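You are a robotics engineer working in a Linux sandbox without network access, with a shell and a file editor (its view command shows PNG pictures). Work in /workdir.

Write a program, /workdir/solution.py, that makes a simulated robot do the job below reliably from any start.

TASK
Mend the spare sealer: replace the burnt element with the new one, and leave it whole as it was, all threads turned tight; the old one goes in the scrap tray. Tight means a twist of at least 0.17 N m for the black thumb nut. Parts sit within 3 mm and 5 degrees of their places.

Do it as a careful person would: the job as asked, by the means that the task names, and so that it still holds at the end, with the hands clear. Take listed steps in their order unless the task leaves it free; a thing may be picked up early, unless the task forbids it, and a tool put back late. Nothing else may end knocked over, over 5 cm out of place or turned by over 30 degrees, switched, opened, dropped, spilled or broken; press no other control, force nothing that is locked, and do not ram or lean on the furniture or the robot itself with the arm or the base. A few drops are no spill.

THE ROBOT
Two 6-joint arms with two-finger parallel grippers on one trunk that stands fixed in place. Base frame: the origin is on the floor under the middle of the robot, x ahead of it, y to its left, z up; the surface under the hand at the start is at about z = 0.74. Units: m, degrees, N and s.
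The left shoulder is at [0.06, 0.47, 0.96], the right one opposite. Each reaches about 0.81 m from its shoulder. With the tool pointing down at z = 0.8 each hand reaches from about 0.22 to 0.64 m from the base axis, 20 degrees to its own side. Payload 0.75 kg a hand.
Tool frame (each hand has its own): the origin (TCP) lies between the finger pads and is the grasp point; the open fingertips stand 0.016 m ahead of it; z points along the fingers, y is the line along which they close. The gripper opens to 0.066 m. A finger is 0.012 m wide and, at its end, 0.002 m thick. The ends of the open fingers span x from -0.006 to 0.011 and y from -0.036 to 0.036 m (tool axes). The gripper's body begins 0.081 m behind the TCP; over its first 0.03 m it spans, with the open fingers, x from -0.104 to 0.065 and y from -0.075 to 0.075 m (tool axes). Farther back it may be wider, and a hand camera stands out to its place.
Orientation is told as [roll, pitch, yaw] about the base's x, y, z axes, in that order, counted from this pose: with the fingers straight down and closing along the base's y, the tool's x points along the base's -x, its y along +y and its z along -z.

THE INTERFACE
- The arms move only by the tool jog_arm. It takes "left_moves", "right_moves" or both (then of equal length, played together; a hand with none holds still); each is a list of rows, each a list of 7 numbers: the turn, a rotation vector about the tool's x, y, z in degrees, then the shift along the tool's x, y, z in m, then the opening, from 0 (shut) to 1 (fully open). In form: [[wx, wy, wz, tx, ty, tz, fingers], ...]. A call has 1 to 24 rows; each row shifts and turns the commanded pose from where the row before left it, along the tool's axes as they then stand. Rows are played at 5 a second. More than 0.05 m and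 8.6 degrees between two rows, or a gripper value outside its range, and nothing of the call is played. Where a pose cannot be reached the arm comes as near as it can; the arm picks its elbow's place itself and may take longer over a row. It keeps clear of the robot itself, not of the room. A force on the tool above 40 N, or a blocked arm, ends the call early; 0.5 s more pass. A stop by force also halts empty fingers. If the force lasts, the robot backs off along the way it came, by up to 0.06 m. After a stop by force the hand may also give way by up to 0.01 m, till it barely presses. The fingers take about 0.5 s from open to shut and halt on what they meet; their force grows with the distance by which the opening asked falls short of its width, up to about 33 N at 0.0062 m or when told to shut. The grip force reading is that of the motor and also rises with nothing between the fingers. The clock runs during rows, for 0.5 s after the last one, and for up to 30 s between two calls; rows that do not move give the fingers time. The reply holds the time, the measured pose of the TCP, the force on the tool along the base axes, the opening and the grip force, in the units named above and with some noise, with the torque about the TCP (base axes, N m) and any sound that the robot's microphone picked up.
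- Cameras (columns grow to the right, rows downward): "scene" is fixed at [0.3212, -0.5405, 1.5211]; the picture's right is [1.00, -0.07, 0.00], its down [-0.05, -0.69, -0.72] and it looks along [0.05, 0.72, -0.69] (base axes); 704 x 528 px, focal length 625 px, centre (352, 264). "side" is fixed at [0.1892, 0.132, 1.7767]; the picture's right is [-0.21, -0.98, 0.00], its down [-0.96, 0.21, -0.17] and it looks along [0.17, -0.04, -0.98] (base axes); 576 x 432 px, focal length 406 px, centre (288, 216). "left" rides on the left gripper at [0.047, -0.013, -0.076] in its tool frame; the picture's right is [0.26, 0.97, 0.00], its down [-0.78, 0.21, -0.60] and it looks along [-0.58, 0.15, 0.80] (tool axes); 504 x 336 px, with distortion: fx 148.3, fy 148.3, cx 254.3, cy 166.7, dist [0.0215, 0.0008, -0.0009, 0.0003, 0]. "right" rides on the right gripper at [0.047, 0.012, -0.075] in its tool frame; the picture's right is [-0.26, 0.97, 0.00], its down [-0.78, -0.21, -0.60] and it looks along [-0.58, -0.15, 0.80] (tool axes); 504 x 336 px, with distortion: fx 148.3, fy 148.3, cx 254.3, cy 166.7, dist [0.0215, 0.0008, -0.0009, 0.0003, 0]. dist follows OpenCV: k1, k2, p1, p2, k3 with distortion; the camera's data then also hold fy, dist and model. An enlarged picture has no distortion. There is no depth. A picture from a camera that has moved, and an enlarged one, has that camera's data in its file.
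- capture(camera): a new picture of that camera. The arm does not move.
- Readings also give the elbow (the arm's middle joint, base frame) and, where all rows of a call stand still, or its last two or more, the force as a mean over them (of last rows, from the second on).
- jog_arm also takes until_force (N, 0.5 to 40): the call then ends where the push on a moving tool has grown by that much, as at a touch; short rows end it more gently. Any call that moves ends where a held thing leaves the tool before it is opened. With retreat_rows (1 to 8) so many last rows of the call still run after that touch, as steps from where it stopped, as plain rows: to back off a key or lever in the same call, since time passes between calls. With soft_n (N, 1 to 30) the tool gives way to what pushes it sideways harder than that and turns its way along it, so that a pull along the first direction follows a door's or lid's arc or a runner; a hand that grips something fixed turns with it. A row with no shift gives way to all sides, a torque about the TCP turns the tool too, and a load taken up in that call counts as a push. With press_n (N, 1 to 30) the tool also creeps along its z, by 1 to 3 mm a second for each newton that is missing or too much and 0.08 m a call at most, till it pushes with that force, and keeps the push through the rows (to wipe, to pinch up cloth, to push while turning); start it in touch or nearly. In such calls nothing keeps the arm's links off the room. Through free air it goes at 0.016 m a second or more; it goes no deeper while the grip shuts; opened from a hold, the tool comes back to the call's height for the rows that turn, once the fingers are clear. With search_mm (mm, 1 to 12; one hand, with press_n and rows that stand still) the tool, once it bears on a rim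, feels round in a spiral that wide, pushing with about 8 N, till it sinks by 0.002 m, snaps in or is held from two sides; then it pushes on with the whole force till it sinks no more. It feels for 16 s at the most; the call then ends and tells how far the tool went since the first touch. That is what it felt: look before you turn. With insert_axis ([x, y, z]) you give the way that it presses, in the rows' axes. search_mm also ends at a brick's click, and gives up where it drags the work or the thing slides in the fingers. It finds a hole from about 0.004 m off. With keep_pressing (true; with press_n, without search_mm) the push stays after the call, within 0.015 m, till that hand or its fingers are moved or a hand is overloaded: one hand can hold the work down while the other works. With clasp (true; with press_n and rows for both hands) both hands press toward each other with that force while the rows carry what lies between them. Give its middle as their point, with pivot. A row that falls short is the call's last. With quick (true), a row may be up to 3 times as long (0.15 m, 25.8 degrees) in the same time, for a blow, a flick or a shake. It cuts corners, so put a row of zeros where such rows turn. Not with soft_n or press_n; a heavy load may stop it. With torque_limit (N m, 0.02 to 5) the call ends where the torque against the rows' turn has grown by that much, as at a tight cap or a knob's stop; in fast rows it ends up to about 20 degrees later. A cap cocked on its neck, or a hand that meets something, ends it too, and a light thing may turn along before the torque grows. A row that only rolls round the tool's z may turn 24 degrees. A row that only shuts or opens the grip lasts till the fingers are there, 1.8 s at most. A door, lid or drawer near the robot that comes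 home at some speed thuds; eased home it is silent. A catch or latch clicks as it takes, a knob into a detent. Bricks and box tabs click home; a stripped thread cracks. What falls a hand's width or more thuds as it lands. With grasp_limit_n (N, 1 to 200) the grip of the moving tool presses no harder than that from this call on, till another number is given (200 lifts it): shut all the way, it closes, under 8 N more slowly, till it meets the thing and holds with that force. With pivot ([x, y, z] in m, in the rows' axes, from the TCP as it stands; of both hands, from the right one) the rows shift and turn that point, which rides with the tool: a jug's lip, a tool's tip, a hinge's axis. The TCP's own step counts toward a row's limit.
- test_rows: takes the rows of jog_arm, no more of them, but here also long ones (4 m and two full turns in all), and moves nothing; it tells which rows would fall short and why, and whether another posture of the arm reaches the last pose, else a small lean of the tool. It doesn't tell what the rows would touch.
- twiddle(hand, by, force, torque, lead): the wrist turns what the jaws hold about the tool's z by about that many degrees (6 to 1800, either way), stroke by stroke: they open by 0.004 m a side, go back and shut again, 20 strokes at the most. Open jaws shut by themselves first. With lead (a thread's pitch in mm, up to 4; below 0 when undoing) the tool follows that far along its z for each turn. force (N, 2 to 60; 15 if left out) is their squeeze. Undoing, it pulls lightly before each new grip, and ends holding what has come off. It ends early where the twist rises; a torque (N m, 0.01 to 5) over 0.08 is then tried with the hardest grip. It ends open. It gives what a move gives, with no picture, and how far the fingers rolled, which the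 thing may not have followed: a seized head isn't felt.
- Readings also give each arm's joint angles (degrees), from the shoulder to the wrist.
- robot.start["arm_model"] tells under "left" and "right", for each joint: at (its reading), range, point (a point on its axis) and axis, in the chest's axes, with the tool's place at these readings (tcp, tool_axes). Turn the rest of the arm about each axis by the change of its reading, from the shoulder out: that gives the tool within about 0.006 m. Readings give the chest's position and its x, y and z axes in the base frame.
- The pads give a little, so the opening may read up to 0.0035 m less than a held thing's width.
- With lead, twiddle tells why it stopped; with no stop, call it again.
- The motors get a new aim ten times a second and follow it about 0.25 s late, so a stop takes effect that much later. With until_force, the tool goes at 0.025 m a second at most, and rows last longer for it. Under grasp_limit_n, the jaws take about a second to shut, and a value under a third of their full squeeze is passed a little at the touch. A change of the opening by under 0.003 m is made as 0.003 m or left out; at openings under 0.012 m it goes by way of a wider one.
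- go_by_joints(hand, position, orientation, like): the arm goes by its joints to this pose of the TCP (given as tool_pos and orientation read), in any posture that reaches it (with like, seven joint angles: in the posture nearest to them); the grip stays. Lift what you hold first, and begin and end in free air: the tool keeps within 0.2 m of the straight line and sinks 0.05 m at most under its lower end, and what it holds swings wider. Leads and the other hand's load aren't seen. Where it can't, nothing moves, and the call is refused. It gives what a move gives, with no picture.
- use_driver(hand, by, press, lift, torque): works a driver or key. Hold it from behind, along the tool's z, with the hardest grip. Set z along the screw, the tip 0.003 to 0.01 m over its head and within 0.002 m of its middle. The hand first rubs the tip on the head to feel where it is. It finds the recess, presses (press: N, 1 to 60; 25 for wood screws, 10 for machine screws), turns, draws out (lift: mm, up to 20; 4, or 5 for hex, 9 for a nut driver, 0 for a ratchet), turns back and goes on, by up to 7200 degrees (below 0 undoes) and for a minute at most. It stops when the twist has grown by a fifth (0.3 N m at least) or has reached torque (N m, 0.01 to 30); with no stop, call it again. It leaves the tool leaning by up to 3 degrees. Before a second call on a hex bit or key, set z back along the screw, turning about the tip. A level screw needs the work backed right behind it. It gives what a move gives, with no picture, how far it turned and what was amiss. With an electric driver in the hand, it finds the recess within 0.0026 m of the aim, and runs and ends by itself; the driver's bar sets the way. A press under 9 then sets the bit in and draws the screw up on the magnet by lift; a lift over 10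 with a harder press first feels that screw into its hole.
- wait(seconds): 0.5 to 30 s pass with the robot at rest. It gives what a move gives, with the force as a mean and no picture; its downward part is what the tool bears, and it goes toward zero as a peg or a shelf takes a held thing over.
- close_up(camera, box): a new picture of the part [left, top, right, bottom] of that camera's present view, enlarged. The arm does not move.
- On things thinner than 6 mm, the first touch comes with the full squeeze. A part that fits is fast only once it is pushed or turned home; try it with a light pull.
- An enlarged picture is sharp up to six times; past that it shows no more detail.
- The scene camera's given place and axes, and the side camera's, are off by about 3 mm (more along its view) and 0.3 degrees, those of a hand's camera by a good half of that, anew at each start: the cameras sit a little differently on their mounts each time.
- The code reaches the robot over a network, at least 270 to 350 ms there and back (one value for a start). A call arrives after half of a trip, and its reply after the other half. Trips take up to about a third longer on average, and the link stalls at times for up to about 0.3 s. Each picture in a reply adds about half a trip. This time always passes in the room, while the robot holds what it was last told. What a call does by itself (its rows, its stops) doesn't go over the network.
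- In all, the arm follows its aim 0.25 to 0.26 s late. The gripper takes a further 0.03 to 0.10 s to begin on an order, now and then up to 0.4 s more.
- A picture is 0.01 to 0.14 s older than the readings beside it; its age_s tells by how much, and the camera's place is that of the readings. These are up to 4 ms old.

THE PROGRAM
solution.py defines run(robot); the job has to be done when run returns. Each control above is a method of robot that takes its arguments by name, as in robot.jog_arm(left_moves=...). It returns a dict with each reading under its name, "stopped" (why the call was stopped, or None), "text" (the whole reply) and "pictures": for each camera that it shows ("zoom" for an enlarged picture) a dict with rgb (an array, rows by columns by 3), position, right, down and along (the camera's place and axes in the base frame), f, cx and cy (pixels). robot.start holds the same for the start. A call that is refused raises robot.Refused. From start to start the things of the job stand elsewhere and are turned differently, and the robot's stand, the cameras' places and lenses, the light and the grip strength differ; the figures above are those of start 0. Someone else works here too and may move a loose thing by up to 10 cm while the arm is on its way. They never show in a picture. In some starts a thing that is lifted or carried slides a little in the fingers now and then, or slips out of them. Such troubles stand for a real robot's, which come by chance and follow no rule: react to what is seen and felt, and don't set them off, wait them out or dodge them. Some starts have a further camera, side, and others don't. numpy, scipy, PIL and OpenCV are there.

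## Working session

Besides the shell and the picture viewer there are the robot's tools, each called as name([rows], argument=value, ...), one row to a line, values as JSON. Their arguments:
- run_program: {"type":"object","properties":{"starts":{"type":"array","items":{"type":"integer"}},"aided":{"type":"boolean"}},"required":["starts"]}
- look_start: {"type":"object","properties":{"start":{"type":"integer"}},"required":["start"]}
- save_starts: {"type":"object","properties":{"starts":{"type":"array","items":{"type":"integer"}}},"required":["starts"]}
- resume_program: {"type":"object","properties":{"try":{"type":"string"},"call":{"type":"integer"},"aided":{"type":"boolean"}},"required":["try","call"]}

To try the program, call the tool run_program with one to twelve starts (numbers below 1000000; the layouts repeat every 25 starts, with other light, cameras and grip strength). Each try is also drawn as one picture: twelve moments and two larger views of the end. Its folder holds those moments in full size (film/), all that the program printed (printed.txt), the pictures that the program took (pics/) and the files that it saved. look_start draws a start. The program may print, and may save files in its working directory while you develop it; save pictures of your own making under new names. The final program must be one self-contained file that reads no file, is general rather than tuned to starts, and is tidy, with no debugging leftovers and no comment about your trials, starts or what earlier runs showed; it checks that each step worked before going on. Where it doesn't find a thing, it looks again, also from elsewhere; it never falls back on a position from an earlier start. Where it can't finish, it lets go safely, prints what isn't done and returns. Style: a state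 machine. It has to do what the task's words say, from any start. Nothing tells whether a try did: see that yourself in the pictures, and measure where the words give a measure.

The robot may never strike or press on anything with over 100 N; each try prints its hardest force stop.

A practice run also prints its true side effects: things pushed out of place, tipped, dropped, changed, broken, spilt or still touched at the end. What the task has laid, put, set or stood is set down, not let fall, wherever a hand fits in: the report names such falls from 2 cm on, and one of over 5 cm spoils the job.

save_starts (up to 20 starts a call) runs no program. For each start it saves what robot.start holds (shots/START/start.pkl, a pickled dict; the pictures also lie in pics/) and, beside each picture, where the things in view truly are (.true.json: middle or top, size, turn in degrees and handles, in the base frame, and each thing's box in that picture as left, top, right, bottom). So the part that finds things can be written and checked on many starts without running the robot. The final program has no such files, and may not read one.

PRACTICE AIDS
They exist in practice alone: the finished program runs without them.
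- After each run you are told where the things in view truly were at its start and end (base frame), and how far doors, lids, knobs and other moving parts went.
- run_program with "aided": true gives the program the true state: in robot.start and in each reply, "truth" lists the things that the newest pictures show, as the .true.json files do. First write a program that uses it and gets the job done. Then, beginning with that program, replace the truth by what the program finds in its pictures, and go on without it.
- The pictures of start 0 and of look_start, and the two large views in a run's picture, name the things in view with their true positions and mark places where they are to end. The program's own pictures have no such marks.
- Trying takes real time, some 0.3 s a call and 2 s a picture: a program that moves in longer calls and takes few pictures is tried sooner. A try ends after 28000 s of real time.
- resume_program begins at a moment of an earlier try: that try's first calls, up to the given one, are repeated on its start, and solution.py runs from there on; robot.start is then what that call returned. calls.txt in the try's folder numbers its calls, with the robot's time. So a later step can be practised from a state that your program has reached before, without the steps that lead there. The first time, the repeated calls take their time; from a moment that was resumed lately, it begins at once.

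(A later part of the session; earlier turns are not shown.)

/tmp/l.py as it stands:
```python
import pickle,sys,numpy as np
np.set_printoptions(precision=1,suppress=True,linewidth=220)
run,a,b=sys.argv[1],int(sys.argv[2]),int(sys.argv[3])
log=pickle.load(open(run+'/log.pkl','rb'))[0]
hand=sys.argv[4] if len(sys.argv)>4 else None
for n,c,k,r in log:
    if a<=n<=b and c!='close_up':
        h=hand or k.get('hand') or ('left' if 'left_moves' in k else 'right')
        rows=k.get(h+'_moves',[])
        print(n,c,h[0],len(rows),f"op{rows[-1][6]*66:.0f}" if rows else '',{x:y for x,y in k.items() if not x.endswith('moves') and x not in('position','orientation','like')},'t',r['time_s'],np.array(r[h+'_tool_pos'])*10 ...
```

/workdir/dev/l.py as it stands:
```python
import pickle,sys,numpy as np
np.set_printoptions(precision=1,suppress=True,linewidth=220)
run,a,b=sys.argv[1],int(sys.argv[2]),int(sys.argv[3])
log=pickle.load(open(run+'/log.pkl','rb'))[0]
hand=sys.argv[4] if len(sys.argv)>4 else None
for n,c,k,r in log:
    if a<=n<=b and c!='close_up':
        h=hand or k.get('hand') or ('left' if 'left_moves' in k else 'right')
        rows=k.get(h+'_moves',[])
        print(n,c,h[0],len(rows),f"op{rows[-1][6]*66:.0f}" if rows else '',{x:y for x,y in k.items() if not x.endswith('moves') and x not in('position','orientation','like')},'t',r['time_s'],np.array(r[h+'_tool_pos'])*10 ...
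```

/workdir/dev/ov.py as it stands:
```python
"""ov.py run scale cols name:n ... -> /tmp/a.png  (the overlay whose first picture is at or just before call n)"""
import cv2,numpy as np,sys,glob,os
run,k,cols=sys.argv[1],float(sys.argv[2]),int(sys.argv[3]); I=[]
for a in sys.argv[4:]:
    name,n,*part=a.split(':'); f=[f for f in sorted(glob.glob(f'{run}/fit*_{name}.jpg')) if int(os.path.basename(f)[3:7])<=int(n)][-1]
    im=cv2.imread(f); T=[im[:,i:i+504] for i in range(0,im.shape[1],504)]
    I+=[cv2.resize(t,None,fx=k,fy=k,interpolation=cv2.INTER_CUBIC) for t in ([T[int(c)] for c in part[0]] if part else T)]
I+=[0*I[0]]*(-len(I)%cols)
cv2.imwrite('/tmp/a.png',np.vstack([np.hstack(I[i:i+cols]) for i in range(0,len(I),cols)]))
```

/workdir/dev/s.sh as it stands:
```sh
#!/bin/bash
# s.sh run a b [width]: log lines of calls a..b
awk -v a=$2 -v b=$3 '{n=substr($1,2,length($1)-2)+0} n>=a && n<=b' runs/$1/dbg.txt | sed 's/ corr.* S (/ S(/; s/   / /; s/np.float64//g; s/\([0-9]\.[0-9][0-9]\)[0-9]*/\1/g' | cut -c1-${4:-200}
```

View /tmp/a.png

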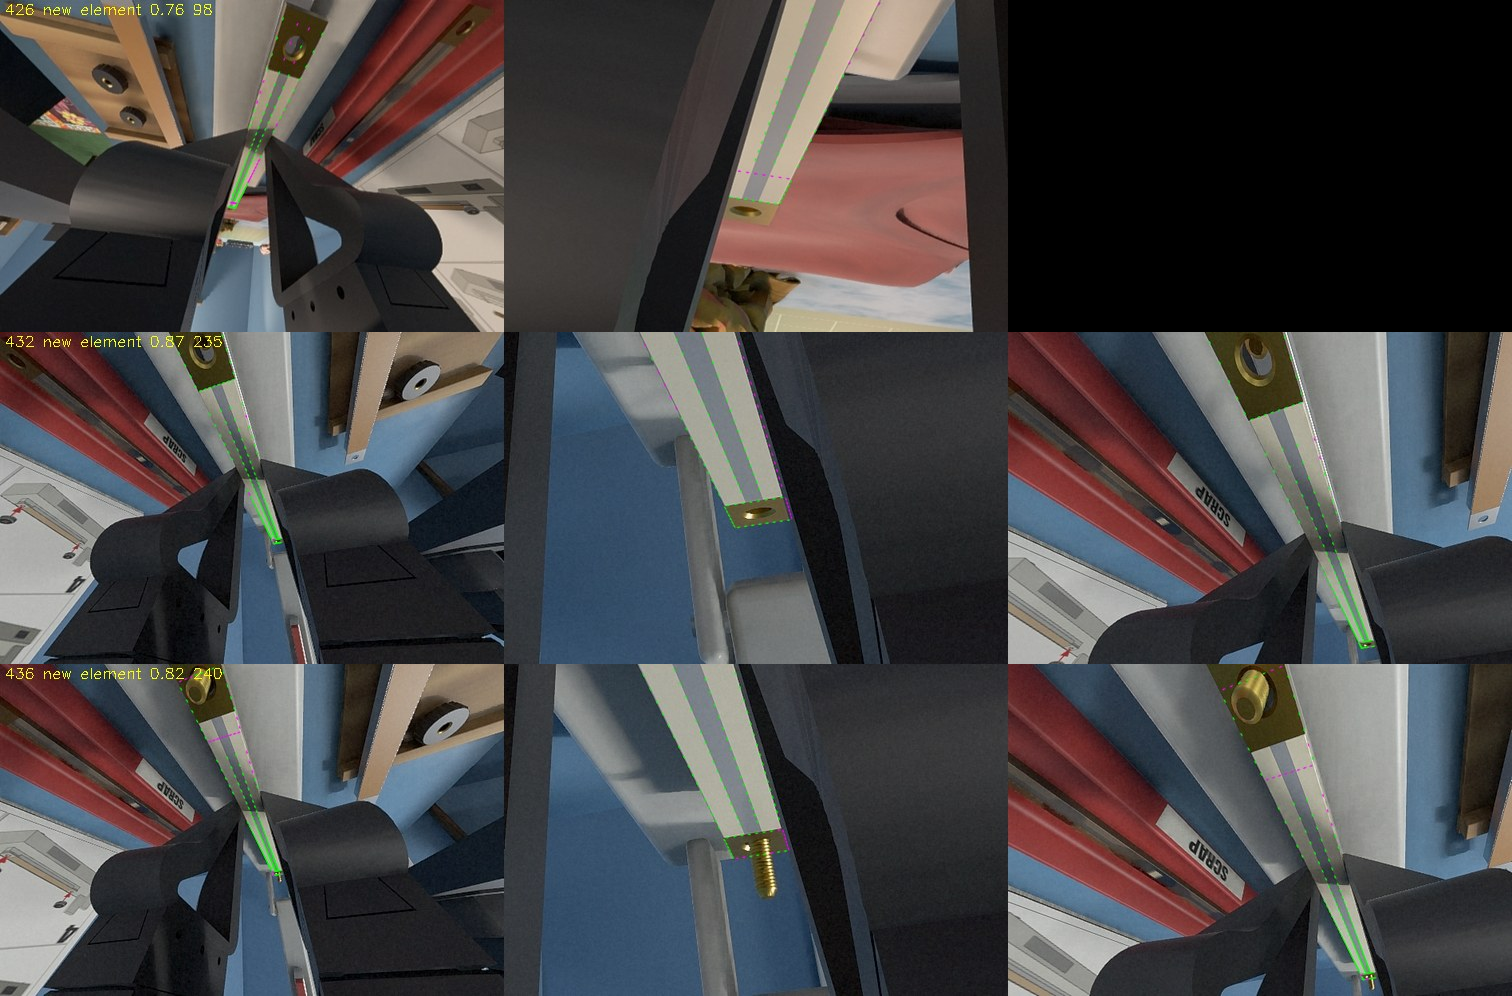

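```bash
cd /workdir && dev/s.sh 021_start0 400 424 | grep -v sight; echo; dev/s.sh 021_start3 418 477 | grep -v sight; echo;  dev/s.sh 021_start6 474 483 | grep -v sight; dev/s.sh 021_start6 552 612 | grep -v sight
```

```text
[402] see burnt element  True 0.90 100 n0/1 moved (0.9 -1.0 1.4 -0.3 0.7 0.2) sd (0.1 0.5 1.8) onS (9.1 124.7 5.4)
[402] truth new (264.0 70.0 758.0) -90.0 0; cover (351.0 70.0 761.0) -90.0 0; nut (304.0 100.0 752.0) -38.0 0; nut (304.0 54.0 752.0) -85.0 0; bur (576.0 85.0 746.0) -89.0 0
[402] STATE take [('new element', 'sealer')] t=730
[405] see new element  True 0.88 148 n0/1 moved (5.7 -0.4 3.8 -0.1 -0.7 -0.2) sd (2.1 0.2 1.7) onS (26.2 -187.4 17.7)
[409] see new element  True 0.86 160 n3/9 moved (2.5 0.4 -0.0 0.3 0.1 0.2) sd (2.1 0.1 0.6) onS (23.3 -188.3 17.7)
[416] truth new (264.0 70.0 758.0) -90.0 0; cover (351.0 70.0 761.0) -90.0 0; nut (304.0 100.0 752.0) -38.0 0; nut (304.0 54.0 752.0) -85.0 0
[416] STATE fit [('new element', 'sealer')] t=751
[419] see new element held False 0.84 108 n0/14 moved (-3.0 0.6 -1.7 0.8 1.3 -0.6) sd (2.6 0.2 0.6) onS (-1.6 -0.5 131.1)
[423] see new element held False 0.74 96 n0/14 moved (-2.7 0.2 -1.2 0.7 1.4 -0.6) sd (2.6 0.2 0.6) onS (2.4 0.3 83.8)

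[419] see burnt element  True 0.82 212 n0/9 moved (0.1 -0.0 -0.4 -0.2 0.4 -0.1) sd (0.2 0.2 0.3) onS (33.1 115.6 3.0)
[419] truth new (281.0 30.0 758.0) -77.0 0; cover (368.0 50.0 761.0) -77.0 0; nut (311.0 72.0 752.0) -23.0 0; nut (326.0 21.0 752.0) -82.0 0; bur (592.0 59.0 746.0) -76.0 0
[419] STATE take [('new element', 'sealer')] t=799
[423] see new element  True 1.00 228 n0/1 moved (0.4 1.1 3.0 -0.1 -0.3 -0.3) sd (0.2 0.1 0.7) onS (-37.6 -189.7 17.1)
[427] see new element  True 1.00 169 n0/1 moved (2.7 0.7 0.9 0.1 0.0 -0.1) sd (1.0 0.1 0.7) onS (-40.6 -190.1 18.0)
[433] truth new (281.0 30.0 758.0) -77.0 0; cover (368.0 50.0 761.0) -77.0 0; nut (311.0 72.0 752.0) -23.0 0; nut (326.0 21.0 752.0) -82.0 0; bur (592.0 59.0 746.0) -76.0 0
[433] STATE fit [('new element', 'sealer')] t=823
[436] see new element held True 0.93 143 n0/1 moved (0.7 0.5 -0.1 0.3 0.3 -0.1) sd (1.1 0.1 0.8) onS (-1.7 1.4 140.7)
[440] see new element held True 0.92 141 n0/1 moved (0.2 0.1 0.6 0.2 -0.2 0.1) sd (1.1 0.1 0.6) onS (-1.1 -0.8 84.5)
[443] see new element held True 0.86 133 n9/14 moved (-3.3 -0.9 -3.7 -0.2 1.0 -0.2) sd (1.2 0.2 0.8) onS (3.0 0.7 79.3)
[443] hover ((3.11), (20.91))
[447] see new element held True 0.88 137 n5/6 moved (-0.6 0.1 -0.9 -0.0 0.2 -0.1) sd (1.1 0.2 0.9) onS (0.5 0.3 83.1)
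[447] hover ((0.84), (23.79))
[450] see new element held True 0.97 152 n0/1 moved (2.8 0.7 3.8 -0.0 -0.5 0.1) sd (1.0 0.1 0.6) onS (-3.1 -0.8 62.3)
[450] fit 3.37 3.16
[450] TROUBLE the new element did not go onto its studs
[450] truth new (471.0 54.0 803.0) -72.0 0; cover (368.0 50.0 761.0) -77.0 0; nut (311.0 72.0 752.0) -23.0 0; nut (326.0 21.0 752.0) -82.0 0; bur (592.0 59.0 746.0) -76.0 0
[450] STATE back_off [('new element', 'sealer')] t=842
[451] truth new (471.0 54.0 803.0) -72.0 0; cover (368.0 50.0 761.0) -77.0 0; nut (311.0 72.0 752.0) -23.0 0; nut (326.0 21.0 752.0) -82.0 0; bur (592.0 59.0 746.0) -76.0 0
[451] STATE fit [('new element', 'sealer')] t=845
[454] see new element held True 0.96 149 n0/1 moved (0.1 -0.0 -0.2 0.2 0.1 -0.0) sd (1.0 0.1 0.6) onS (13.1 -35.9 131.1)
[458] see new element held True 0.96 147 n0/1 moved (0.5 0.0 0.1 0.0 -0.0 0.0) sd (1.0 0.1 0.6) onS (0.3 -1.0 83.4)
[462] see new element held True 0.87 136 n0/1 moved (-1.1 -0.2 -0.6 0.1 0.5 0.0) sd (1.1 0.2 0.9) onS (0.9 0.5 82.1)
[462] hover ((0.85), (23.25))
[465] see new element held True 0.95 144 n0/1 moved (1.2 0.4 1.5 -0.0 -0.3 0.0) sd (1.0 0.1 0.6) onS (-2.0 -0.0 66.8)
[465] fit 1.86 7.42
[468] see new element held True 0.93 141 n0/1 moved (-0.0 0.0 0.1 0.1 0.0 0.0) sd (1.0 0.1 0.6) onS (-1.7 0.1 67.1)
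[468] fit 1.76 7.56
[471] see new element held True 0.95 148 n0/1 moved (-0.0 -0.0 -0.1 0.0 -0.1 0.1) sd (1.0 0.1 0.6) onS (-1.8 -0.0 67.1)
[471] fit 1.81 7.24
[475] see new element  True 0.99 167 n0/1 moved (-0.4 -0.2 2.3 0.0 -0.4 -0.1) sd (1.0 0.1 0.9) onS (-1.4 0.2 62.3)
[475] TROUBLE the new element does not lie right on the sealer
[475] truth new (473.0 53.0 802.0) -72.0 0; cover (368.0 50.0 761.0) -77.0 0; nut (311.0 72.0 752.0) -23.0 0; nut (326.0 21.0 752.0) -82.0 0; bur (592.0 59.0 746.0) -76.0 0
[475] STATE back_off [('new element', 'sealer')] t=871
[477] truth new (473.0 53.0 802.0) -72.0 0; cover (368.0 50.0 761.0) -77.0 0; nut (311.0 72.0 752.0) -23.0 0; nut (326.0 21.0 752.0) -82.0 0; bur (592.0 59.0 746.0) -76.0 0
[477] STATE take [('new element', 'sealer')] t=875

[478] see new element held True 0.89 214 n0/1 moved (0.4 -0.3 -0.1 -0.2 -0.2 0.0) sd (0.1 0.1 0.3) onS (-0.2 -0.0 82.8)
[478] hover ((0.30), (23.02))
[482] see new element held True 0.90 222 n0/1 moved (-0.6 0.2 0.8 -0.4 -0.4 -0.2) sd (0.1 0.1 0.3) onS (-0.9 0.6 75.9)
[482] fit 1.07 15.90
[482] TROUBLE the new element did not go onto its studs
[482] truth new (476.0 -82.0 819.0) -103.0 0; cover (363.0 -61.0 761.0) -100.0 0; nut (328.0 -26.0 752.0) -64.0 0; nut (320.0 -74.0 752.0) -58.0 0; bur (570.0 -123.0 746.0) -93.0 0
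[482] STATE back_off [('new element', 'sealer')] t=877
[483] truth new (476.0 -82.0 819.0) -103.0 0; cover (363.0 -61.0 761.0) -100.0 0; nut (328.0 -26.0 752.0) -64.0 0; nut (320.0 -74.0 752.0) -58.0 0; bur (570.0 -123.0 746.0) -93.0 0
[483] STATE fit [('new element', 'sealer')] t=881
[552] see new element  True 0.92 229 n0/1 moved (0.4 0.1 -0.3 0.3 0.2 0.1) sd (0.1 0.1 0.2) onS (-0.7 0.2 59.7)
[552] fitted ((0.83), (0.01))
[552] truth new (475.0 -82.0 802.0) -103.0 0; cover (363.0 -61.0 761.0) -100.0 0; nut (328.0 -26.0 752.0) -64.0 0; nut (320.0 -74.0 752.0) -58.0 0; bur (570.0 -123.0 746.0) -93.0 0
[552] STATE take [('cover', 'sealer')] t=953
[556] see cover  True 0.86 176 n0/9 moved (-0.4 -1.2 -1.1 0.0 0.0 0.2) sd (0.1 0.1 0.4) onS (3.5 -113.5 15.1)
[561] see cover  True 0.89 174 n0/1 moved (-0.0 0.1 0.4 0.0 -0.1 0.0) sd (0.1 0.1 0.3) onS (3.3 -113.3 15.4)
[565] !! stopped in row 9 (right hand): the held thing left the tool; the commanded pose is now the measured one ['stopped in row 9 (right hand): the held thing left the tool; the commanded pose is no
[566] TROUBLE the right hand was stopped in row 9 (right hand): the held thing left the tool; the commanded pose is now the measured one
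[566] truth new (475.0 -82.0 802.0) -103.0 0; cover (363.0 -61.0 761.0) -100.0 0; nut (328.0 -26.0 752.0) -64.0 0; nut (320.0 -74.0 752.0) -58.0 0
[566] STATE back_off [('cover', 'sealer')] t=973
[568] truth new (475.0 -82.0 802.0) -103.0 0; cover (363.0 -61.0 761.0) -100.0 0; nut (328.0 -26.0 752.0) -64.0 0; nut (320.0 -74.0 752.0) -58.0 0
[568] STATE search [('cover', 'sealer')] t=978
[569] see cover  True 0.96 85 n0/1 moved (0.4 -5.2 4.7 -0.2 -3.9 0.9) sd (0.1 0.3 0.9) onS (6.9 -111.4 6.7)
[572] see cover  True 0.90 138 n0/1 moved (0.0 0.1 0.1 0.1 -0.5 -0.1) sd (0.1 0.2 0.3) onS (6.9 -111.2 6.7)
[572] truth new (475.0 -82.0 802.0) -103.0 0; cover (363.0 -64.0 761.0) -101.0 0; nut (328.0 -26.0 752.0) -64.0 0; nut (320.0 -74.0 752.0) -58.0 0
[572] STATE take [('cover', 'sealer')] t=978
[576] see cover  True 0.73 151 n0/9 moved (0.3 1.2 -1.2 0.4 -1.0 -0.7) sd (0.1 0.2 0.6) onS (7.3 -110.0 5.5)
[581] see cover  True 0.73 147 n0/9 moved (-0.2 -1.6 5.0 0.2 2.0 0.8) sd (0.1 0.1 0.3) onS (6.5 -111.6 10.4)
[587] !! stopped in row 9 (right hand): the held thing left the tool; the commanded pose is now the measured one ['stopped in row 9 (right hand): the held thing left the tool; the commanded pose is no
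[588] TROUBLE the right hand was stopped in row 9 (right hand): the held thing left the tool; the commanded pose is now the measured one
[588] truth new (475.0 -82.0 802.0) -103.0 0; cover (363.0 -64.0 761.0) -101.0 0; nut (328.0 -26.0 752.0) -64.0 0; nut (291.0 -62.0 752.0) -60.0 0
[588] STATE back_off [('cover', 'sealer')] t=1001
[590] truth new (475.0 -82.0 802.0) -103.0 0; cover (363.0 -64.0 761.0) -101.0 0; nut (328.0 -26.0 752.0) -64.0 0; nut (291.0 -62.0 752.0) -60.0 0
[590] STATE search [('cover', 'sealer')] t=1005
[591] see cover  False 0.55 53 n0/8 moved (-1.2 -0.2 -1.3 -0.5 0.1 -1.7) sd (0.3 0.4 0.9) onS (6.9 -105.9 14.7)
[594] see cover  True 0.91 134 n2/3 moved (-1.1 -6.7 -1.4 0.1 -0.1 2.2) sd (0.1 0.1 0.3) onS (6.8 -112.4 14.6)
[594] truth new (475.0 -82.0 802.0) -103.0 0; cover (363.0 -65.0 761.0) -101.0 0; nut (328.0 -26.0 752.0) -64.0 0; nut (291.0 -62.0 752.0) -60.0 0
[594] STATE take [('cover', 'sealer')] t=1005
[598] see cover  True 0.86 179 n0/9 moved (0.0 0.6 0.2 0.2 0.0 -0.1) sd (0.1 0.1 0.3) onS (7.2 -112.8 14.8)
[603] see cover  True 0.89 175 n0/1 moved (0.4 0.1 0.4 0.2 -0.1 -0.2) sd (0.1 0.1 0.3) onS (7.0 -112.8 15.2)
[609] truth new (475.0 -82.0 802.0) -103.0 0; cover (363.0 -65.0 761.0) -101.0 0; nut (328.0 -26.0 752.0) -64.0 0; nut (291.0 -62.0 752.0) -60.0 0
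[609] STATE fit [('cover', 'sealer')] t=1028
```

```bash
cd /workdir && python dev/l.py runs/021_start6 561 567; python dev/l.py runs/021_start6 581 589; python dev/l.py runs/021_start6 603 609; python dev/ov.py runs/021_start6 1 3 cover:561:0 cover:572:0 cover:581:0 cover:603:0 && cp /tmp/a.png /tmp/b.png && python dev/ov.py runs/021_start3 1 3 new:447 new:427:0 && python -c "
import cv2,numpy as np
cv2.imwrite('/tmp/a.png',np.vstack([cv2.imread('/tmp/b.png'),cv2.imread('/tmp/a.png')]))"
```

```text
562 jog_arm r 3 op33 {} t 965.4 [ 359.3 -100.7  782.9] [ 1.   1.7 79. ] F [ 0.5 -0.3  3. ] T [0.0, 0.07, 0.03] w 32.7 0.0 
563 jog_arm r 5 op33 {} t 967.3 [ 359.6 -100.4  768.4] [ 1.   1.7 79. ] F [0.8 0.5 4.3] T [-0.09, 0.17, 0.01] w 32.7 0.1 
564 jog_arm r 2 op0 {} t 968.6 [ 360.  -100.4  768.2] [ 0.9  1.6 79. ] F [-0.9 -2.7  5.3] T [0.2, -0.03, 0.09] w 19.4 33.2 
565 jog_arm r 9 op0 {} t 972.0 [ 359.7 -100.6  791.7] [ 1.   2.  78.8] F [1.4 3.1 0.3] T [-0.17, 0.02, -0.05] w 0.0 25.6 stopped in row 9 (right hand): the held thing left the tool; the commanded pose is now the measured one
566 go_by_joints r 0  {'hand': 'right'} t 973.1 [ 359.4 -101.6  791.6] [ 1.1  2.2 78.8] F [-2.6 -3.7 -0.2] T [-0.04, 0.0, 0.0] w 0.0 25.4 
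567 jog_arm r 2 op10 {} t 974.4 [ 359.8 -101.1  791.6] [ 1.   2.  78.8] F [-2.1 -2.5 -0.8] T [0.06, -0.14, -0.01] w 9.9 0.0 
582 jog_arm r 2 op33 {} t 990.6 [ 359.8 -102.3  783.4] [ 0.6  4.8 77.8] F [ 8.5 11.6 -4.6] T [-0.13, 0.04, -0.08] w 33.1 0.1 
583 jog_arm r 5 op33 {} t 992.5 [ 359.6 -101.4  769.1] [ 0.8  4.7 78.1] F [0.8 2.7 3.7] T [-0.18, 0.03, -0.05] w 33.1 0.1 
584 jog_arm r 2 op33 {} t 993.8 [ 357.8 -103.8  767.1] [ 1.1  5.5 77.8] F [-3.7 -4.   2.1] T [0.11, -0.08, 0.1] w 33.1 0.1 
585 jog_arm r 2 op33 {} t 995.1 [ 359.9 -102.6  767.6] [ 1.1  4.8 78. ] F [ 7.1 10.3 -6.3] T [0.0, -0.1, -0.02] w 33.1 0.2 
586 jog_arm r 2 op0 {} t 996.4 [ 359.9 -102.6  767.6] [ 1.1  4.8 78. ] F [6.1 8.5 0.1] T [0.06, 0.01, -0.13] w 19.4 32.5 
587 jog_arm r 10 op0 {} t 999.5 [ 360.1 -101.8  791. ] [ 1.4  4.9 78.1] F [1.6 2.6 1. ] T [-0.13, 0.05, -0.04] w 0.0 26.0 stopped in row 9 (right hand): the held thing left the tool; the commanded pose is now the measured one
588 go_by_joints r 0  {'hand': 'right'} t 1000.6 [ 359.5 -102.3  791.1] [ 1.5  5.  78.1] F [-2.1 -2.9 -1. ] T [0.0, -0.05, -0.03] w 0.0 25.7 
589 jog_arm r 2 op10 {} t 1002.0 [ 360.2 -101.4  791.1] [ 1.3  4.7 78.1] F [ 1.7  2.2 -1.6] T [0.0, -0.1, -0.03] w 9.9 0.1 
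604 jog_arm r 2 op33 {} t 1018.2 [ 359.1 -105.6  781.7] [ 1.   2.  78.2] F [-0.4 -1.4  4.5] T [-0.06, 0.2, -0.01] w 33.1 0.0 
605 jog_arm r 2 op33 {} t 1019.5 [ 358.5 -104.3  781.4] [ 0.9  1.8 78.1] F [ 4.2  4.6 -3.4] T [0.09, -0.02, 0.09] w 33.1 0.0 
606 jog_arm r 5 op33 {} t 1021.4 [ 358.8 -103.6  769. ] [ 0.8  1.3 78.2] F [0.4 2.8 2.5] T [-0.14, 0.05, -0.07] w 33.1 0.0 
607 jog_arm r 2 op0 {} t 1022.7 [ 358.2 -103.4  768.7] [ 1.   1.2 78.4] F [-1.4 -0.8  5.3] T [-0.09, -0.11, -0.04] w 19.4 33.0 
608 jog_arm r 10 op0 {} t 1025.8 [ 358.5 -102.5  793.2] [ 1.1  1.4 78.4] F [ 1.8  4.  -5.4] T [-0.12, 0.04, -0.04] w 19.4 33.0 
609 jog_arm r 7 op0 {} t 1028.1 [ 357.5 -103.4  845.1] [ 1.3  1.3 78.6] F [-0.7  0.2 -6.9] T [0.07, -0.07, -0.03] w 19.4 32.6 
```

View /tmp/a.png

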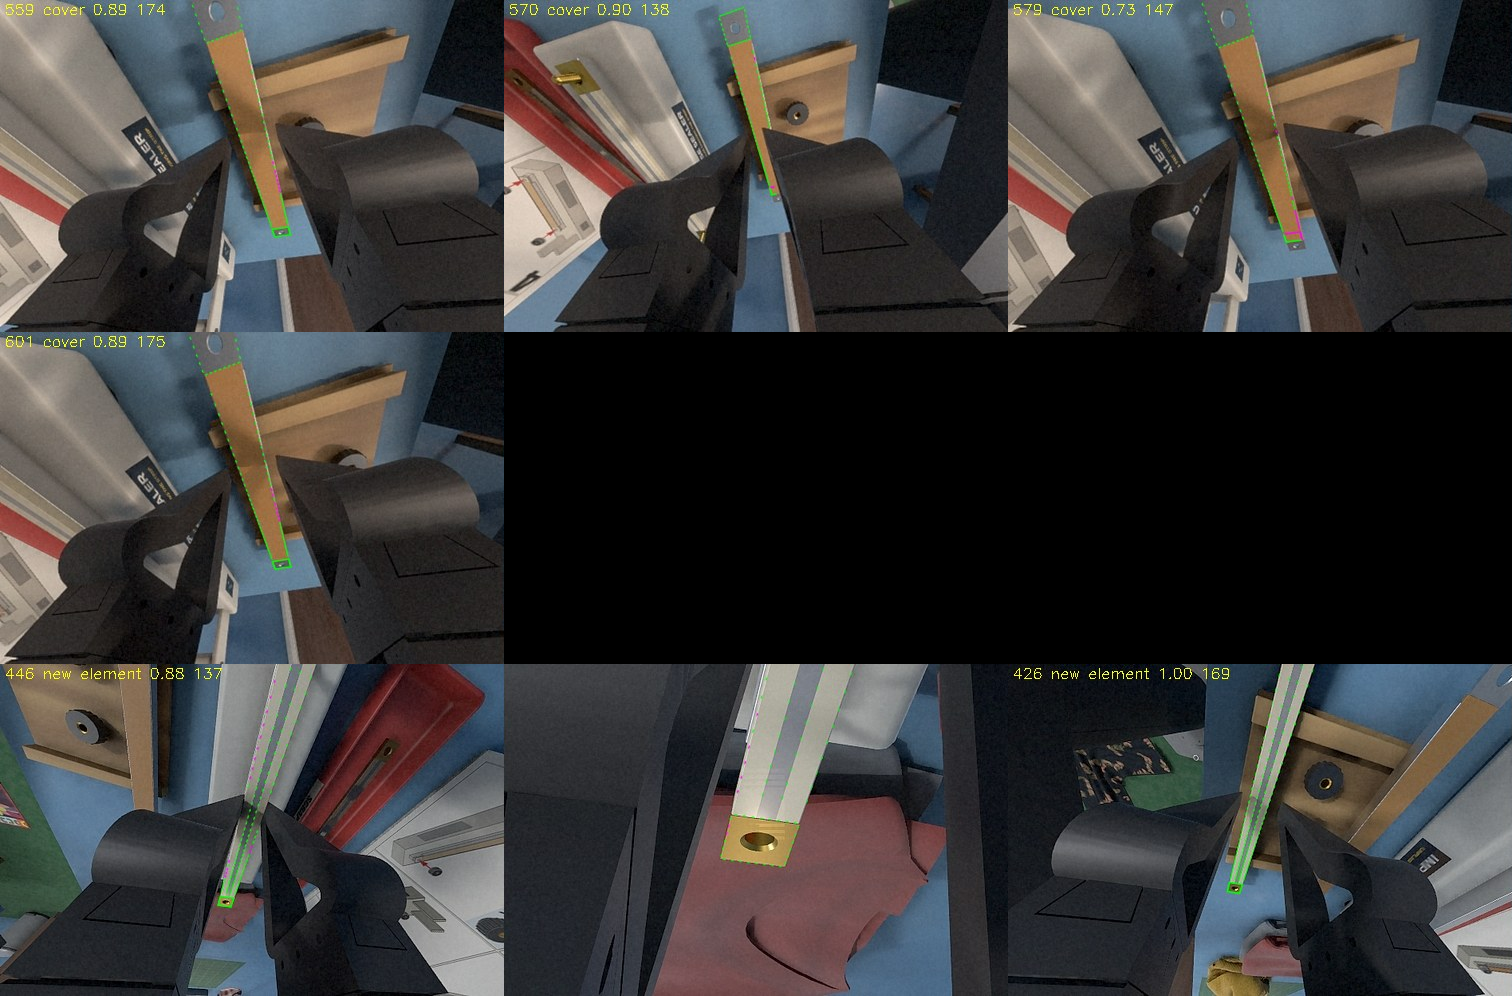

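```bash
cd /workdir && grep -l "left the tool" runs/0*/dbg.txt; for r in $(grep -l "left the tool" runs/01*/dbg.txt); do echo $r; grep -B3 -A3 "!! .*left the tool" $r | grep "STATE\|truth\|!!" | cut -c1-250; done; for k in 0 1 2 3 4 6 7 9 10; do grep -B3 "TROUBLE the \(strip rest\|scrap tray\|sealer\|burnt element\|front nut\) is not" runs/021_start$k/dbg.txt | grep "False" | sed "s/^/$k /; s/ corr.*//" | cut -c1-150; done
```

```text
runs/016_start0/dbg.txt
runs/016_start4/dbg.txt
runs/020_start0/dbg.txt
runs/021_start6/dbg.txt
runs/016_start0/dbg.txt
[338]   !! stopped in row 6 (left hand): the held thing left the tool; the commanded pose is now the measured one ['stopped in row 6 (left hand): the held thing left the tool; the commanded pose is now the measured one']
[339]   truth new (269.0 61.0 758.0) -90.0 0; cover (451.0 103.0 802.0) -94.0 0; nut (312.0 70.0 752.0) 99.0 0; nut (316.0 39.0 752.0) -69.0 0; bur (451.0 103.0 802.0) -94.0 0
[339] STATE back_off [('cover', 'strip rest')] t=676
runs/016_start4/dbg.txt
[395]   !! stopped in row 6 (right hand): the held thing left the tool; the commanded pose is now the measured one ['stopped in row 6 (right hand): the held thing left the tool; the commanded pose is now the measured one']
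[396]   truth new (297.0 -95.0 758.0) -89.0 0; cover (478.0 -101.0 802.0) -81.0 0; nut (334.0 -68.0 752.0) -64.0 0; nut (337.0 -111.0 752.0) -34.0 0; bur (478.0 -101.0 802.0) -81.0 0
[396] STATE back_off [('cover', 'strip rest')] t=741
0 [183]   track strip rest False 0.37 23 moved (0.0 0.0 0.0) onS (56.8 -140.2)
0 [330]   track strip rest False 0.46 26 moved (0.0 0.0 0.0) onS (42.6 -140.0)
0 [486]   see new element held False 0.88 112 n6/14 moved (3.1 -0.3 -0.0 0.1 -0.0 -0.0) sd (2.6 0.2 0.6) onS (42.4 -178.0 45.3)
0 [486]   track strip rest False 0.37 18 moved (0.0 0.0 0.0) onS (42.0 -135.9)
0 [491]   track strip rest False 0.33 4 moved (0.0 0.0 0.0) onS (46.4 -136.2)
0 [504]   track strip rest False 0.36 17 moved (0.0 0.0 0.0) onS (42.2 -136.7)
1 [155]   track strip rest False 0.42 33 moved (0.0 0.0 0.0) onS (63.6 -136.0)
1 [179]   sight right False 0.53 34
1 [386]   track strip rest False 0.04 1 moved (0.0 0.0 0.0) onS (61.4 -135.4)
1 [408]   track strip rest False 0.12 3 moved (0.0 0.0 0.0) onS (53.0 -135.0)
1 [442]   track scrap tray False 0.00 0 moved (0.0 0.0 0.0) onS (23.6 129.5)
2 [319]   track strip rest False 0.48 30 moved (0.0 0.0 0.0) onS (-7.5 -135.1)
2 [328]   track strip rest False 0.47 26 moved (0.0 0.0 0.0) onS (1.6 -135.9)
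3 [330]   track strip rest False 0.48 28 moved (0.0 0.0 0.0) onS (-38.1 -143.2)
3 [395]   track scrap tray False 0.50 18 moved (0.0 0.0 0.0) onS (12.8 107.8)
3 [411]   see burnt element  False 0.83 51 n0/9 moved (0.0 -1.8 2.5 -0.2 -0.3 -0.4) sd (5.0 0.6 2.1) onS (28.3 115.1 6.5)
4 [399]   track strip rest False 0.00 0 moved (0.0 0.0 0.0) onS (-22.6 -134.9)
6 [151]   track strip rest False 0.40 31 moved (0.0 0.0 0.0) onS (14.6 -146.6)
6 [175]   sight right False 0.52 40
6 [400]   track strip rest False 0.24 10 moved (0.0 0.0 0.0) onS (12.2 -150.4)
6 [875]   see front nut  False 0.04 2 n2/9 moved (1.4 -3.7 -0.1 -0.0 0.0 -0.0) sd (2.8 0.6 3.0) onS (30.4 -154.4 5.1)
7 [318]   track strip rest False 0.48 29 moved (0.0 0.0 0.0) onS (-57.9 -117.4)
7 [388]   see burnt element  False 0.81 47 n5/9 moved (9.0 -1.1 1.1 -0.1 0.1 -0.4) sd (5.0 0.6 2.2) onS (-13.5 128.3 5.1)
9 [311]   track strip rest False 0.49 21 moved (0.0 0.0 0.0) onS (-34.2 -131.1)
10 [328]   track strip rest False 0.46 22 moved (0.0 0.0 0.0) onS (-96.9 -127.6)
10 [365]   track strip rest False 0.00 0 moved (0.0 0.0 0.0) onS (-87.1 -128.6)
```

```bash
cd /workdir && cat > dev/ov.py <<'E'
"""ov.py scale cols run name:n[:panels] ... [run ...] -> /tmp/a.png  (the overlay whose first picture is at or just before call n)"""
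import cv2,numpy as np,sys,glob,os
k,cols=float(sys.argv[1]),int(sys.argv[2]); I=[]
for a in sys.argv[3:]:
    if ':' not in a: run='runs/'+a; continue
    name,n,*part=a.split(':'); f=[f for f in sorted(glob.glob(f'{run}/fit*_{name}.jpg')) if int(os.path.basename(f)[3:7])<=int(n)][-1]
    im=cv2.imread(f); T=[im[:,i:i+504] for i in range(0,im.shape[1],504)]
    I+=[cv2.resize(t,None,fx=k,fy=k,interpolation=cv2.INTER_CUBIC) for t in ([T[int(c)] for c in part[0]] if part else T)]
I+=[0*I[0]]*(-len(I)%cols)
cv2.imwrite('/tmp/a.png',np.vstack([np.hstack(I[i:i+cols]) for i in range(0,len(I),cols)]))
E
dev/s.sh 021_start0 6 34 | cut -c1-150; python dev/ov.py 1 3 021_start0 strip:30:0 strip:183:0 strip:330:0 021_start1 strip:386:0 scrap:442:0 sealer:179:0 021_start3 burnt:411:0 021_start7 burnt:388:0 021_start6 sealer:175:0
```

```text
[6] truth new (263.0 70.0 758.0) -90.0 0; cover (454.0 102.0 802.0) -93.0 0; nut (461.0 202.0 814.0) -93.0 0; nut (448.0 2.0 814.0) -93.0 0
[6] STATE calibrate [('front nut', 'strip rest')] t=9
[14] sight left True 0.88 264 S(449.1 95.6 -93.7)
[14] truth new (263.0 70.0 758.0) -90.0 0; cover (454.0 102.0 802.0) -93.0 0; nut (461.0 202.0 814.0) -93.0 0; nut (448.0 2.0 814.0) -93.0 0
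[14] STATE calibrate [('front nut', 'strip rest')] t=22
[23] sight right True 0.92 243 S(460.4 108.9 -93.1)
[23] truth new (263.0 70.0 758.0) -90.0 0; cover (454.0 102.0 802.0) -93.0 0; nut (461.0 202.0 814.0) -93.0 0; nut (448.0 2.0 814.0) -93.0 0
[23] STATE search [('front nut', 'strip rest')] t=38
[24] sight right True 0.91 242 S(461.0 109.6 -93.2)
[24] see scrap tray  True 0.88 66 n0/1 moved (-2.3 3.8 0.2 0.0 0.0 -1.9) sd (0.4 0.5 0.4) onS (16.8 117.8 0.2)
[24] truth new (263.0 70.0 758.0) -90.0 0; cover (454.0 102.0 802.0) -93.0 0; nut (461.0 202.0 814.0) -93.0 0; nut (448.0 2.0 814.0) -93.0 0
[24] STATE search [('front nut', 'strip rest')] t=38
[25] sight right True 0.91 242 S(461.2 109.9 -93.2)
[25] see strip rest  True 1.00 22 n7/8 moved (-8.6 8.5 0.0 0.0 0.0 -1.1) sd (0.7 0.3 0.5) onS (57.1 -144.0 0.0)
[25] truth new (263.0 70.0 758.0) -90.0 0; cover (454.0 102.0 802.0) -93.0 0; nut (461.0 202.0 814.0) -93.0 0; nut (448.0 2.0 814.0) -93.0 0
[25] STATE search [('front nut', 'strip rest')] t=38
[26] sight right True 0.92 244 S(461.3 110.0 -93.2)
[26] see new element  False 0.05 7 n1/7 moved (-136.9 10.1 -14.0 -0.1 -0.6 -9.6) sd (6.7 2.2 8.3) onS (-73.9 -112.5 2.0)
[29] sight right True 0.91 260 S(461.4 110.1 -93.2)
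[29] see new element  False 0.07 18 n3/9 moved (17.6 0.2 -1.7 -0.1 -0.7 0.4) sd (1.2 0.8 2.6) onS (67.1 -48.5 14.3)
[32] sight right True 0.90 247 S(461.4 110.1 -93.2)
[32] see new element  False 0.04 10 n0/9 moved (-0.0 -0.2 -0.1 -0.0 0.1 -0.7) sd (5.0 0.9 2.9) onS (-71.5 -109.2 1.9)
```

View /tmp/a.png

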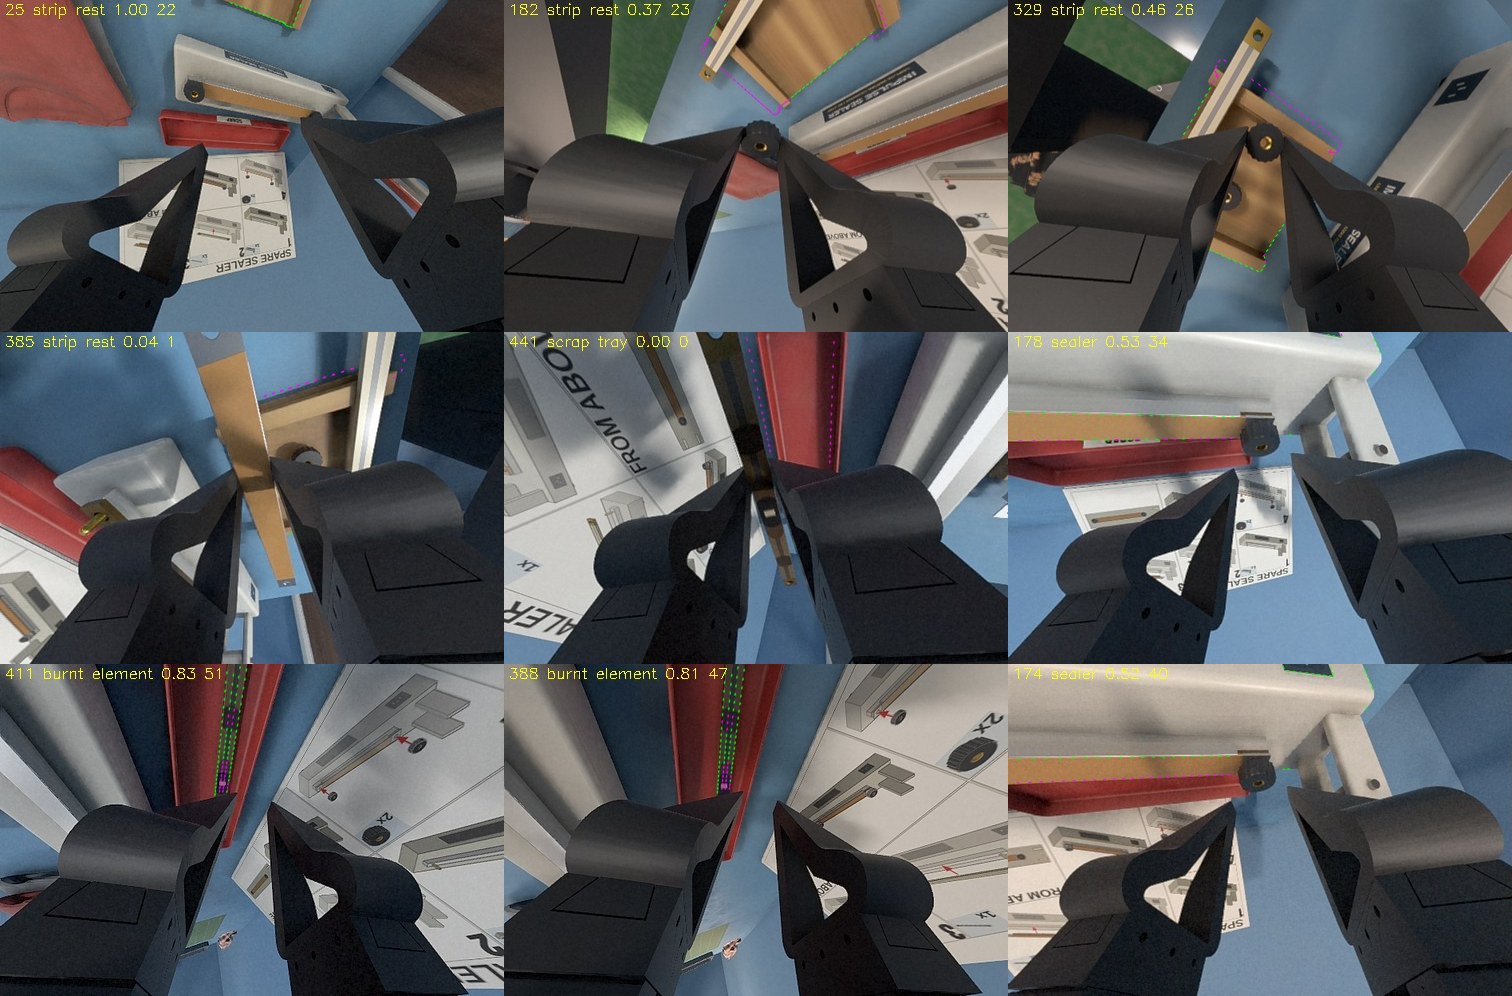

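```bash
cd /workdir && cat dev/snap.py dev/replay.py dev/t2.py; dev/s.sh 021_start7 388 398 | grep -v truth;  dev/s.sh 021_start2 745 792 | grep -v "sight\|STATE"; dev/s.sh 021_start3 775 800 | grep -v "sight\|STATE\|truth"; dev/s.sh 021_start6 912 936 | grep -v "sight\|STATE\|truth"; grep '!! None' runs/021_start3/dbg.txt
```

```text
exec(open('/workdir/dev/t2.py').read())
def restore(run,n):
    d=pickle.load(open(f'{run}/snap{n:04d}.pkl','rb')); job=Job(FakeRobot(0)); s=job.scene; T=[s.sealer,s.rest,s.tray]+s.parts; H=[None]+job.arms+T
    st=pickle.load(open(sorted(glob.glob('runs/*_'+run.split('_')[-1]+'/start.pkl'))[-1],'rb')); state=dict(job.link.state,arm_model=st['arm_model'])
    state.update(pickle.load(open(run+'/log.pkl','rb'))[0][0][3])
    for a in job.arms: a.chain=Chain(state,a.hand)
    s.bearings.x,s.bearings.P,s.bearings.seen_at=d['x'],d['P'],d['seen']
    for t,(h,l) in zip(T,d['things']): t.holder,t.local=H[h],l
    for a,v in zip(job.arms,d['arms']): a.__dict__.update(v); a.load=H[v['load']]
    job.tasks=[(H[a],H[b]) for a,b in d['tasks']] if 'tasks' in d else job.tasks[len(job.tasks)-d['left']:]; job.arm=job.arms[d['arm']]; return job
"""replay stand tracking on a run's saved pictures"""
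exec(open('/workdir/dev/snap.py').read())
run=sys.argv[1]; log,fits,_=pickle.load(open(run+'/log.pkl','rb')); ns=[l[0] for l in log if l[1]=='close_up']
fs=sorted(glob.glob(run+'/pics/*_zoom.png'),key=lambda f:int(os.path.basename(f).split('_')[0]))
snaps=sorted(int(f[-8:-4]) for f in glob.glob(run+'/snap*.pkl')); cur=None; P=None
for f in fits:
    n=f['n'][0]
    if f['name']!='sealer' or n<snaps[3]: continue
    k=max(s for s in snaps if s<n)
    if k!=cur:
        cur=k; S=restore(run,k).scene
        if P: S.rest.put(P[0]); S.tray.put(P[1])
    v=View(load(fs[ns.index(n)])); v.pose=f['pose']; v.clear=cv2.imdecode(f['clear'][0],0); row=f'{n}'; big=0
    for t in(S.rest,S.tray):
        T=t.pose; S.fit_stand(t,[v]); d=untwist(inv(T)@t.pose); row+=f' | {int(t.seen)} {t.pose[:2,3]/MM} {heading(t.pose)/DEG:.1f}'; big|=np.abs(d[:2]).max()>.002
    P=S.rest.pose,S.tray.pose
    if big or any(isinstance(p.holder,Arm) for p in S.parts): print(row)
exec(open('/workdir/dev/t1.py').read())
for f in('d_arm','e_scene','f_room','g_job'): exec(open(f'/workdir/src/{f}.py').read())
class FakeRobot:
    def go_by_joints(s,**k): return {}
    def __init__(s,n): s.start=pickle.load(open(f'shots/{n}/start.pkl','rb'))
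def tp(s,name,dz):
    for c in('side','scene'):
        for t in json.load(open(f'shots/{s}/pics/000_{c}.true.json'))['things']:
            if t['name']==name and 'centre' in t: return flat(*t['centre'][:2],(t['yaw']%180-180)*DEG,TABLE+dz*MM)
def world(n):
    J=Job(FakeRobot(n)); S=J.scene; S.bearings.begin(sealer_true(n))
    S.rest.put(tp(n,'strip rest',0)); S.tray.put(tp(n,'scrap tray',0)); S.new.put(tp(n,'new element',16),S.rest); return J
np.set_printoptions(precision=1,suppress=True,linewidth=200)
[388] sight left True 0.96 23 S(466.2 52.3 -88.4)
[388] see burnt element  False 0.81 47 n5/9 moved (9.0 -1.1 1.1 -0.1 0.1 -0.4) sd (5.0 0.6 2.2) onS (-13.5 128.3 5.1)
[388] TROUBLE the burnt element is not where it was
[388] STATE back_off [('burnt element', 'scrap tray')] t=767
[390] STATE search [('burnt element', 'scrap tray')] t=770
[391] sight left True 1.00 19 S(466.2 52.3 -88.4)
[391] see burnt element no guesses
[393] sight left False 0.00 0 S(466.2 52.3 -88.4)
[393] see burnt element  True 0.77 117 n0/5 moved (1.1 -0.1 -1.0 2.3 -1.5 2.7) sd (1.0 0.4 0.6) onS (-8.8 121.4 15.0)
[396] sight left False 0.00 0 S(466.2 52.3 -88.4)
[396] see burnt element  True 0.73 182 n0/9 moved (-0.2 0.4 0.3 1.3 -0.2 0.1) sd (0.4 0.2 0.3) onS (-8.5 121.0 15.3)
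[396] STATE take [('burnt element', 'scrap tray')] t=774
[396] TROUBLE no hand can bring the burnt element to the scrap tray
[396] STATE back_off [('burnt element', 'scrap tray')] t=774
[398] STATE take [('burnt element', 'scrap tray')] t=780
[398] TROUBLE no hand can bring the burnt element to the scrap tray
[398] STATE back_off [('burnt element', 'scrap tray')] t=780
[745] see front nut held True 0.98 42 n0/1 moved (-0.1 0.4 -0.9 0.0 0.5 0.0) sd (0.8 0.4 1.1) onS (118.9 3.2 129.9)
[749] see front nut held True 0.98 42 n0/1 moved (-0.2 -0.2 -0.3 -0.0 0.1 -0.0) sd (0.8 0.4 1.1) onS (99.0 0.5 85.1)
[755] see front nut held True 0.98 42 n0/1 moved (-0.4 -0.0 0.3 0.0 0.1 -0.0) sd (0.8 0.4 1.1) onS (99.9 -0.0 82.8)
[755] hover ((0.23), (16.21))
[758] see front nut held True 0.98 42 n0/1 moved (0.3 -0.0 0.1 -0.1 0.0 0.0) sd (0.8 0.4 1.1) onS (99.6 0.5 77.4)
[758] fit 0.56 11.08
[758] TROUBLE the front nut did not go onto its studs
[758] truth new (472.0 62.0 802.0) -87.0 0; cover (471.0 62.0 802.0) -87.0 0; nut (466.0 163.0 814.0) -44.0 0; nut (478.0 -36.0 824.0) -56.0 1; bur (587.0 84.0 746.0) -85.0 0
[759] truth new (472.0 62.0 802.0) -87.0 0; cover (471.0 62.0 802.0) -87.0 0; nut (466.0 163.0 814.0) -44.0 0; nut (478.0 -36.0 824.0) -56.0 1; bur (587.0 84.0 746.0) -85.0 0
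[762] see front nut held True 0.93 40 n0/1 moved (-0.1 0.1 -0.6 -0.0 -0.1 -0.0) sd (0.8 0.4 1.1) onS (110.5 -30.2 121.7)
[766] see front nut held True 0.98 42 n0/1 moved (0.0 0.0 0.1 -0.0 0.1 0.0) sd (0.8 0.4 1.1) onS (101.3 1.0 86.4)
[771] see front nut held True 0.98 42 n0/1 moved (-0.0 -0.2 0.2 0.0 -0.1 -0.0) sd (0.8 0.4 1.1) onS (100.0 0.5 82.7)
[771] hover ((0.43), (16.23))
[774] see front nut held True 0.98 42 n0/1 moved (0.2 -0.1 0.6 0.0 0.1 -0.0) sd (0.8 0.4 1.1) onS (99.8 0.5 77.1)
[774] fit 0.41 10.59
[774] TROUBLE the front nut did not go onto its studs
[774] truth new (472.0 62.0 802.0) -87.0 0; cover (471.0 62.0 802.0) -87.0 0; nut (466.0 163.0 814.0) -44.0 0; nut (478.0 -37.0 823.0) -57.0 1; bur (587.0 84.0 746.0) -85.0 0
[775] truth new (472.0 62.0 802.0) -87.0 0; cover (471.0 62.0 802.0) -87.0 0; nut (466.0 163.0 814.0) -44.0 0; nut (478.0 -37.0 823.0) -57.0 1; bur (587.0 84.0 746.0) -85.0 0
[778] see front nut held True 0.98 42 n0/1 moved (-0.5 0.3 -0.4 -0.0 -0.0 0.0) sd (0.8 0.4 1.2) onS (119.3 -21.1 102.3)
[782] see front nut held True 0.98 42 n0/1 moved (0.5 -0.3 -0.5 0.0 0.1 -0.0) sd (0.8 0.4 1.1) onS (99.2 -1.4 87.0)
[789] see front nut held True 0.98 42 n0/1 moved (-0.4 0.1 0.1 -0.0 -0.1 -0.0) sd (0.8 0.4 1.1) onS (98.7 1.2 87.4)
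[789] hover ((1.86), (20.89))
[779] see front nut held True 0.98 42 n0/1 moved (-0.1 -0.1 -0.2 0.0 0.4 -0.0) sd (0.7 0.4 1.0) onS (99.5 0.0 81.8)
[779] hover ((0.51), (15.38))
[782] see front nut held True 0.97 42 n0/1 moved (-0.1 -0.2 0.5 0.1 0.3 0.0) sd (0.8 0.3 1.0) onS (99.6 0.5 78.0)
[782] fit 0.48 11.33
[782] TROUBLE the front nut did not go onto its studs
[786] see front nut held True 0.90 38 n0/1 moved (0.0 0.1 -0.5 -0.1 0.1 0.0) sd (0.8 0.3 1.0) onS (112.5 -29.6 120.4)
[790] see front nut held True 0.98 42 n0/1 moved (0.2 0.4 -0.0 -0.1 -0.0 0.0) sd (0.7 0.4 1.0) onS (100.9 0.1 84.2)
[793] see front nut held True 0.98 42 n0/1 moved (-0.3 -0.6 0.1 0.1 0.2 0.0) sd (0.7 0.3 1.0) onS (100.0 0.6 83.3)
[793] hover ((0.32), (16.81))
[796] see front nut held True 0.98 42 n0/1 moved (-0.2 0.6 -3.0 -0.2 -0.6 -0.0) sd (0.7 0.4 1.0) onS (100.6 -0.9 73.2)
[796] fit 1.07 6.24
[800] see front nut  True 0.95 46 n0/1 moved (-0.0 0.3 0.3 -0.1 -0.2 0.0) sd (0.5 0.3 0.9) onS (100.5 -1.0 71.6)
[800] fitted ((1.10), (5.14))
[915] see front nut held True 0.98 41 n0/1 moved (0.1 0.2 0.5 0.3 -0.2 0.0) sd (0.9 0.3 1.1) onS (99.9 0.3 82.4)
[915] hover ((0.44), (15.85))
[918] see front nut held True 0.98 42 n0/1 moved (-0.0 -0.2 0.1 0.3 -0.2 0.0) sd (0.9 0.3 1.1) onS (99.0 1.1 77.3)
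[918] fit 1.35 10.71
[918] TROUBLE the front nut did not go onto its studs
[922] see front nut held True 0.98 42 n0/1 moved (0.1 -0.1 -0.4 -0.4 -1.1 0.0) sd (0.9 0.3 1.1) onS (98.8 0.0 109.3)
[926] see front nut held True 0.89 38 n0/1 moved (-0.0 0.1 0.2 0.3 0.4 -0.0) sd (0.9 0.3 1.1) onS (99.0 1.2 87.4)
[930] see front nut held True 0.92 39 n0/1 moved (0.2 0.4 0.2 0.1 0.0 0.0) sd (0.9 0.3 1.1) onS (99.7 0.1 83.5)
[930] hover ((0.30), (17.06))
[933] see front nut held True 0.99 42 n0/1 moved (0.4 -0.5 -1.6 0.4 -0.1 -0.0) sd (0.9 0.3 1.1) onS (99.4 -0.2 74.5)
[933] track scrap tray True 0.85 23 moved (-0.7 -2.7 0.4) onS (19.0 98.0)
[933] fit 0.91 8.36
[936] see front nut held True 1.00 42 n0/1 moved (-0.2 -0.2 1.3 0.3 0.3 -0.0) sd (0.9 0.3 1.1) onS (99.6 -1.8 71.0)
[936] fit 1.01 4.18
[888]   !! None ['right hand out of reach, approached as far as the arm can: row 3 (row 3: joint 2 at its end (1 is at the shoulder); short by 0.004 m and 1.0 degrees)']
```

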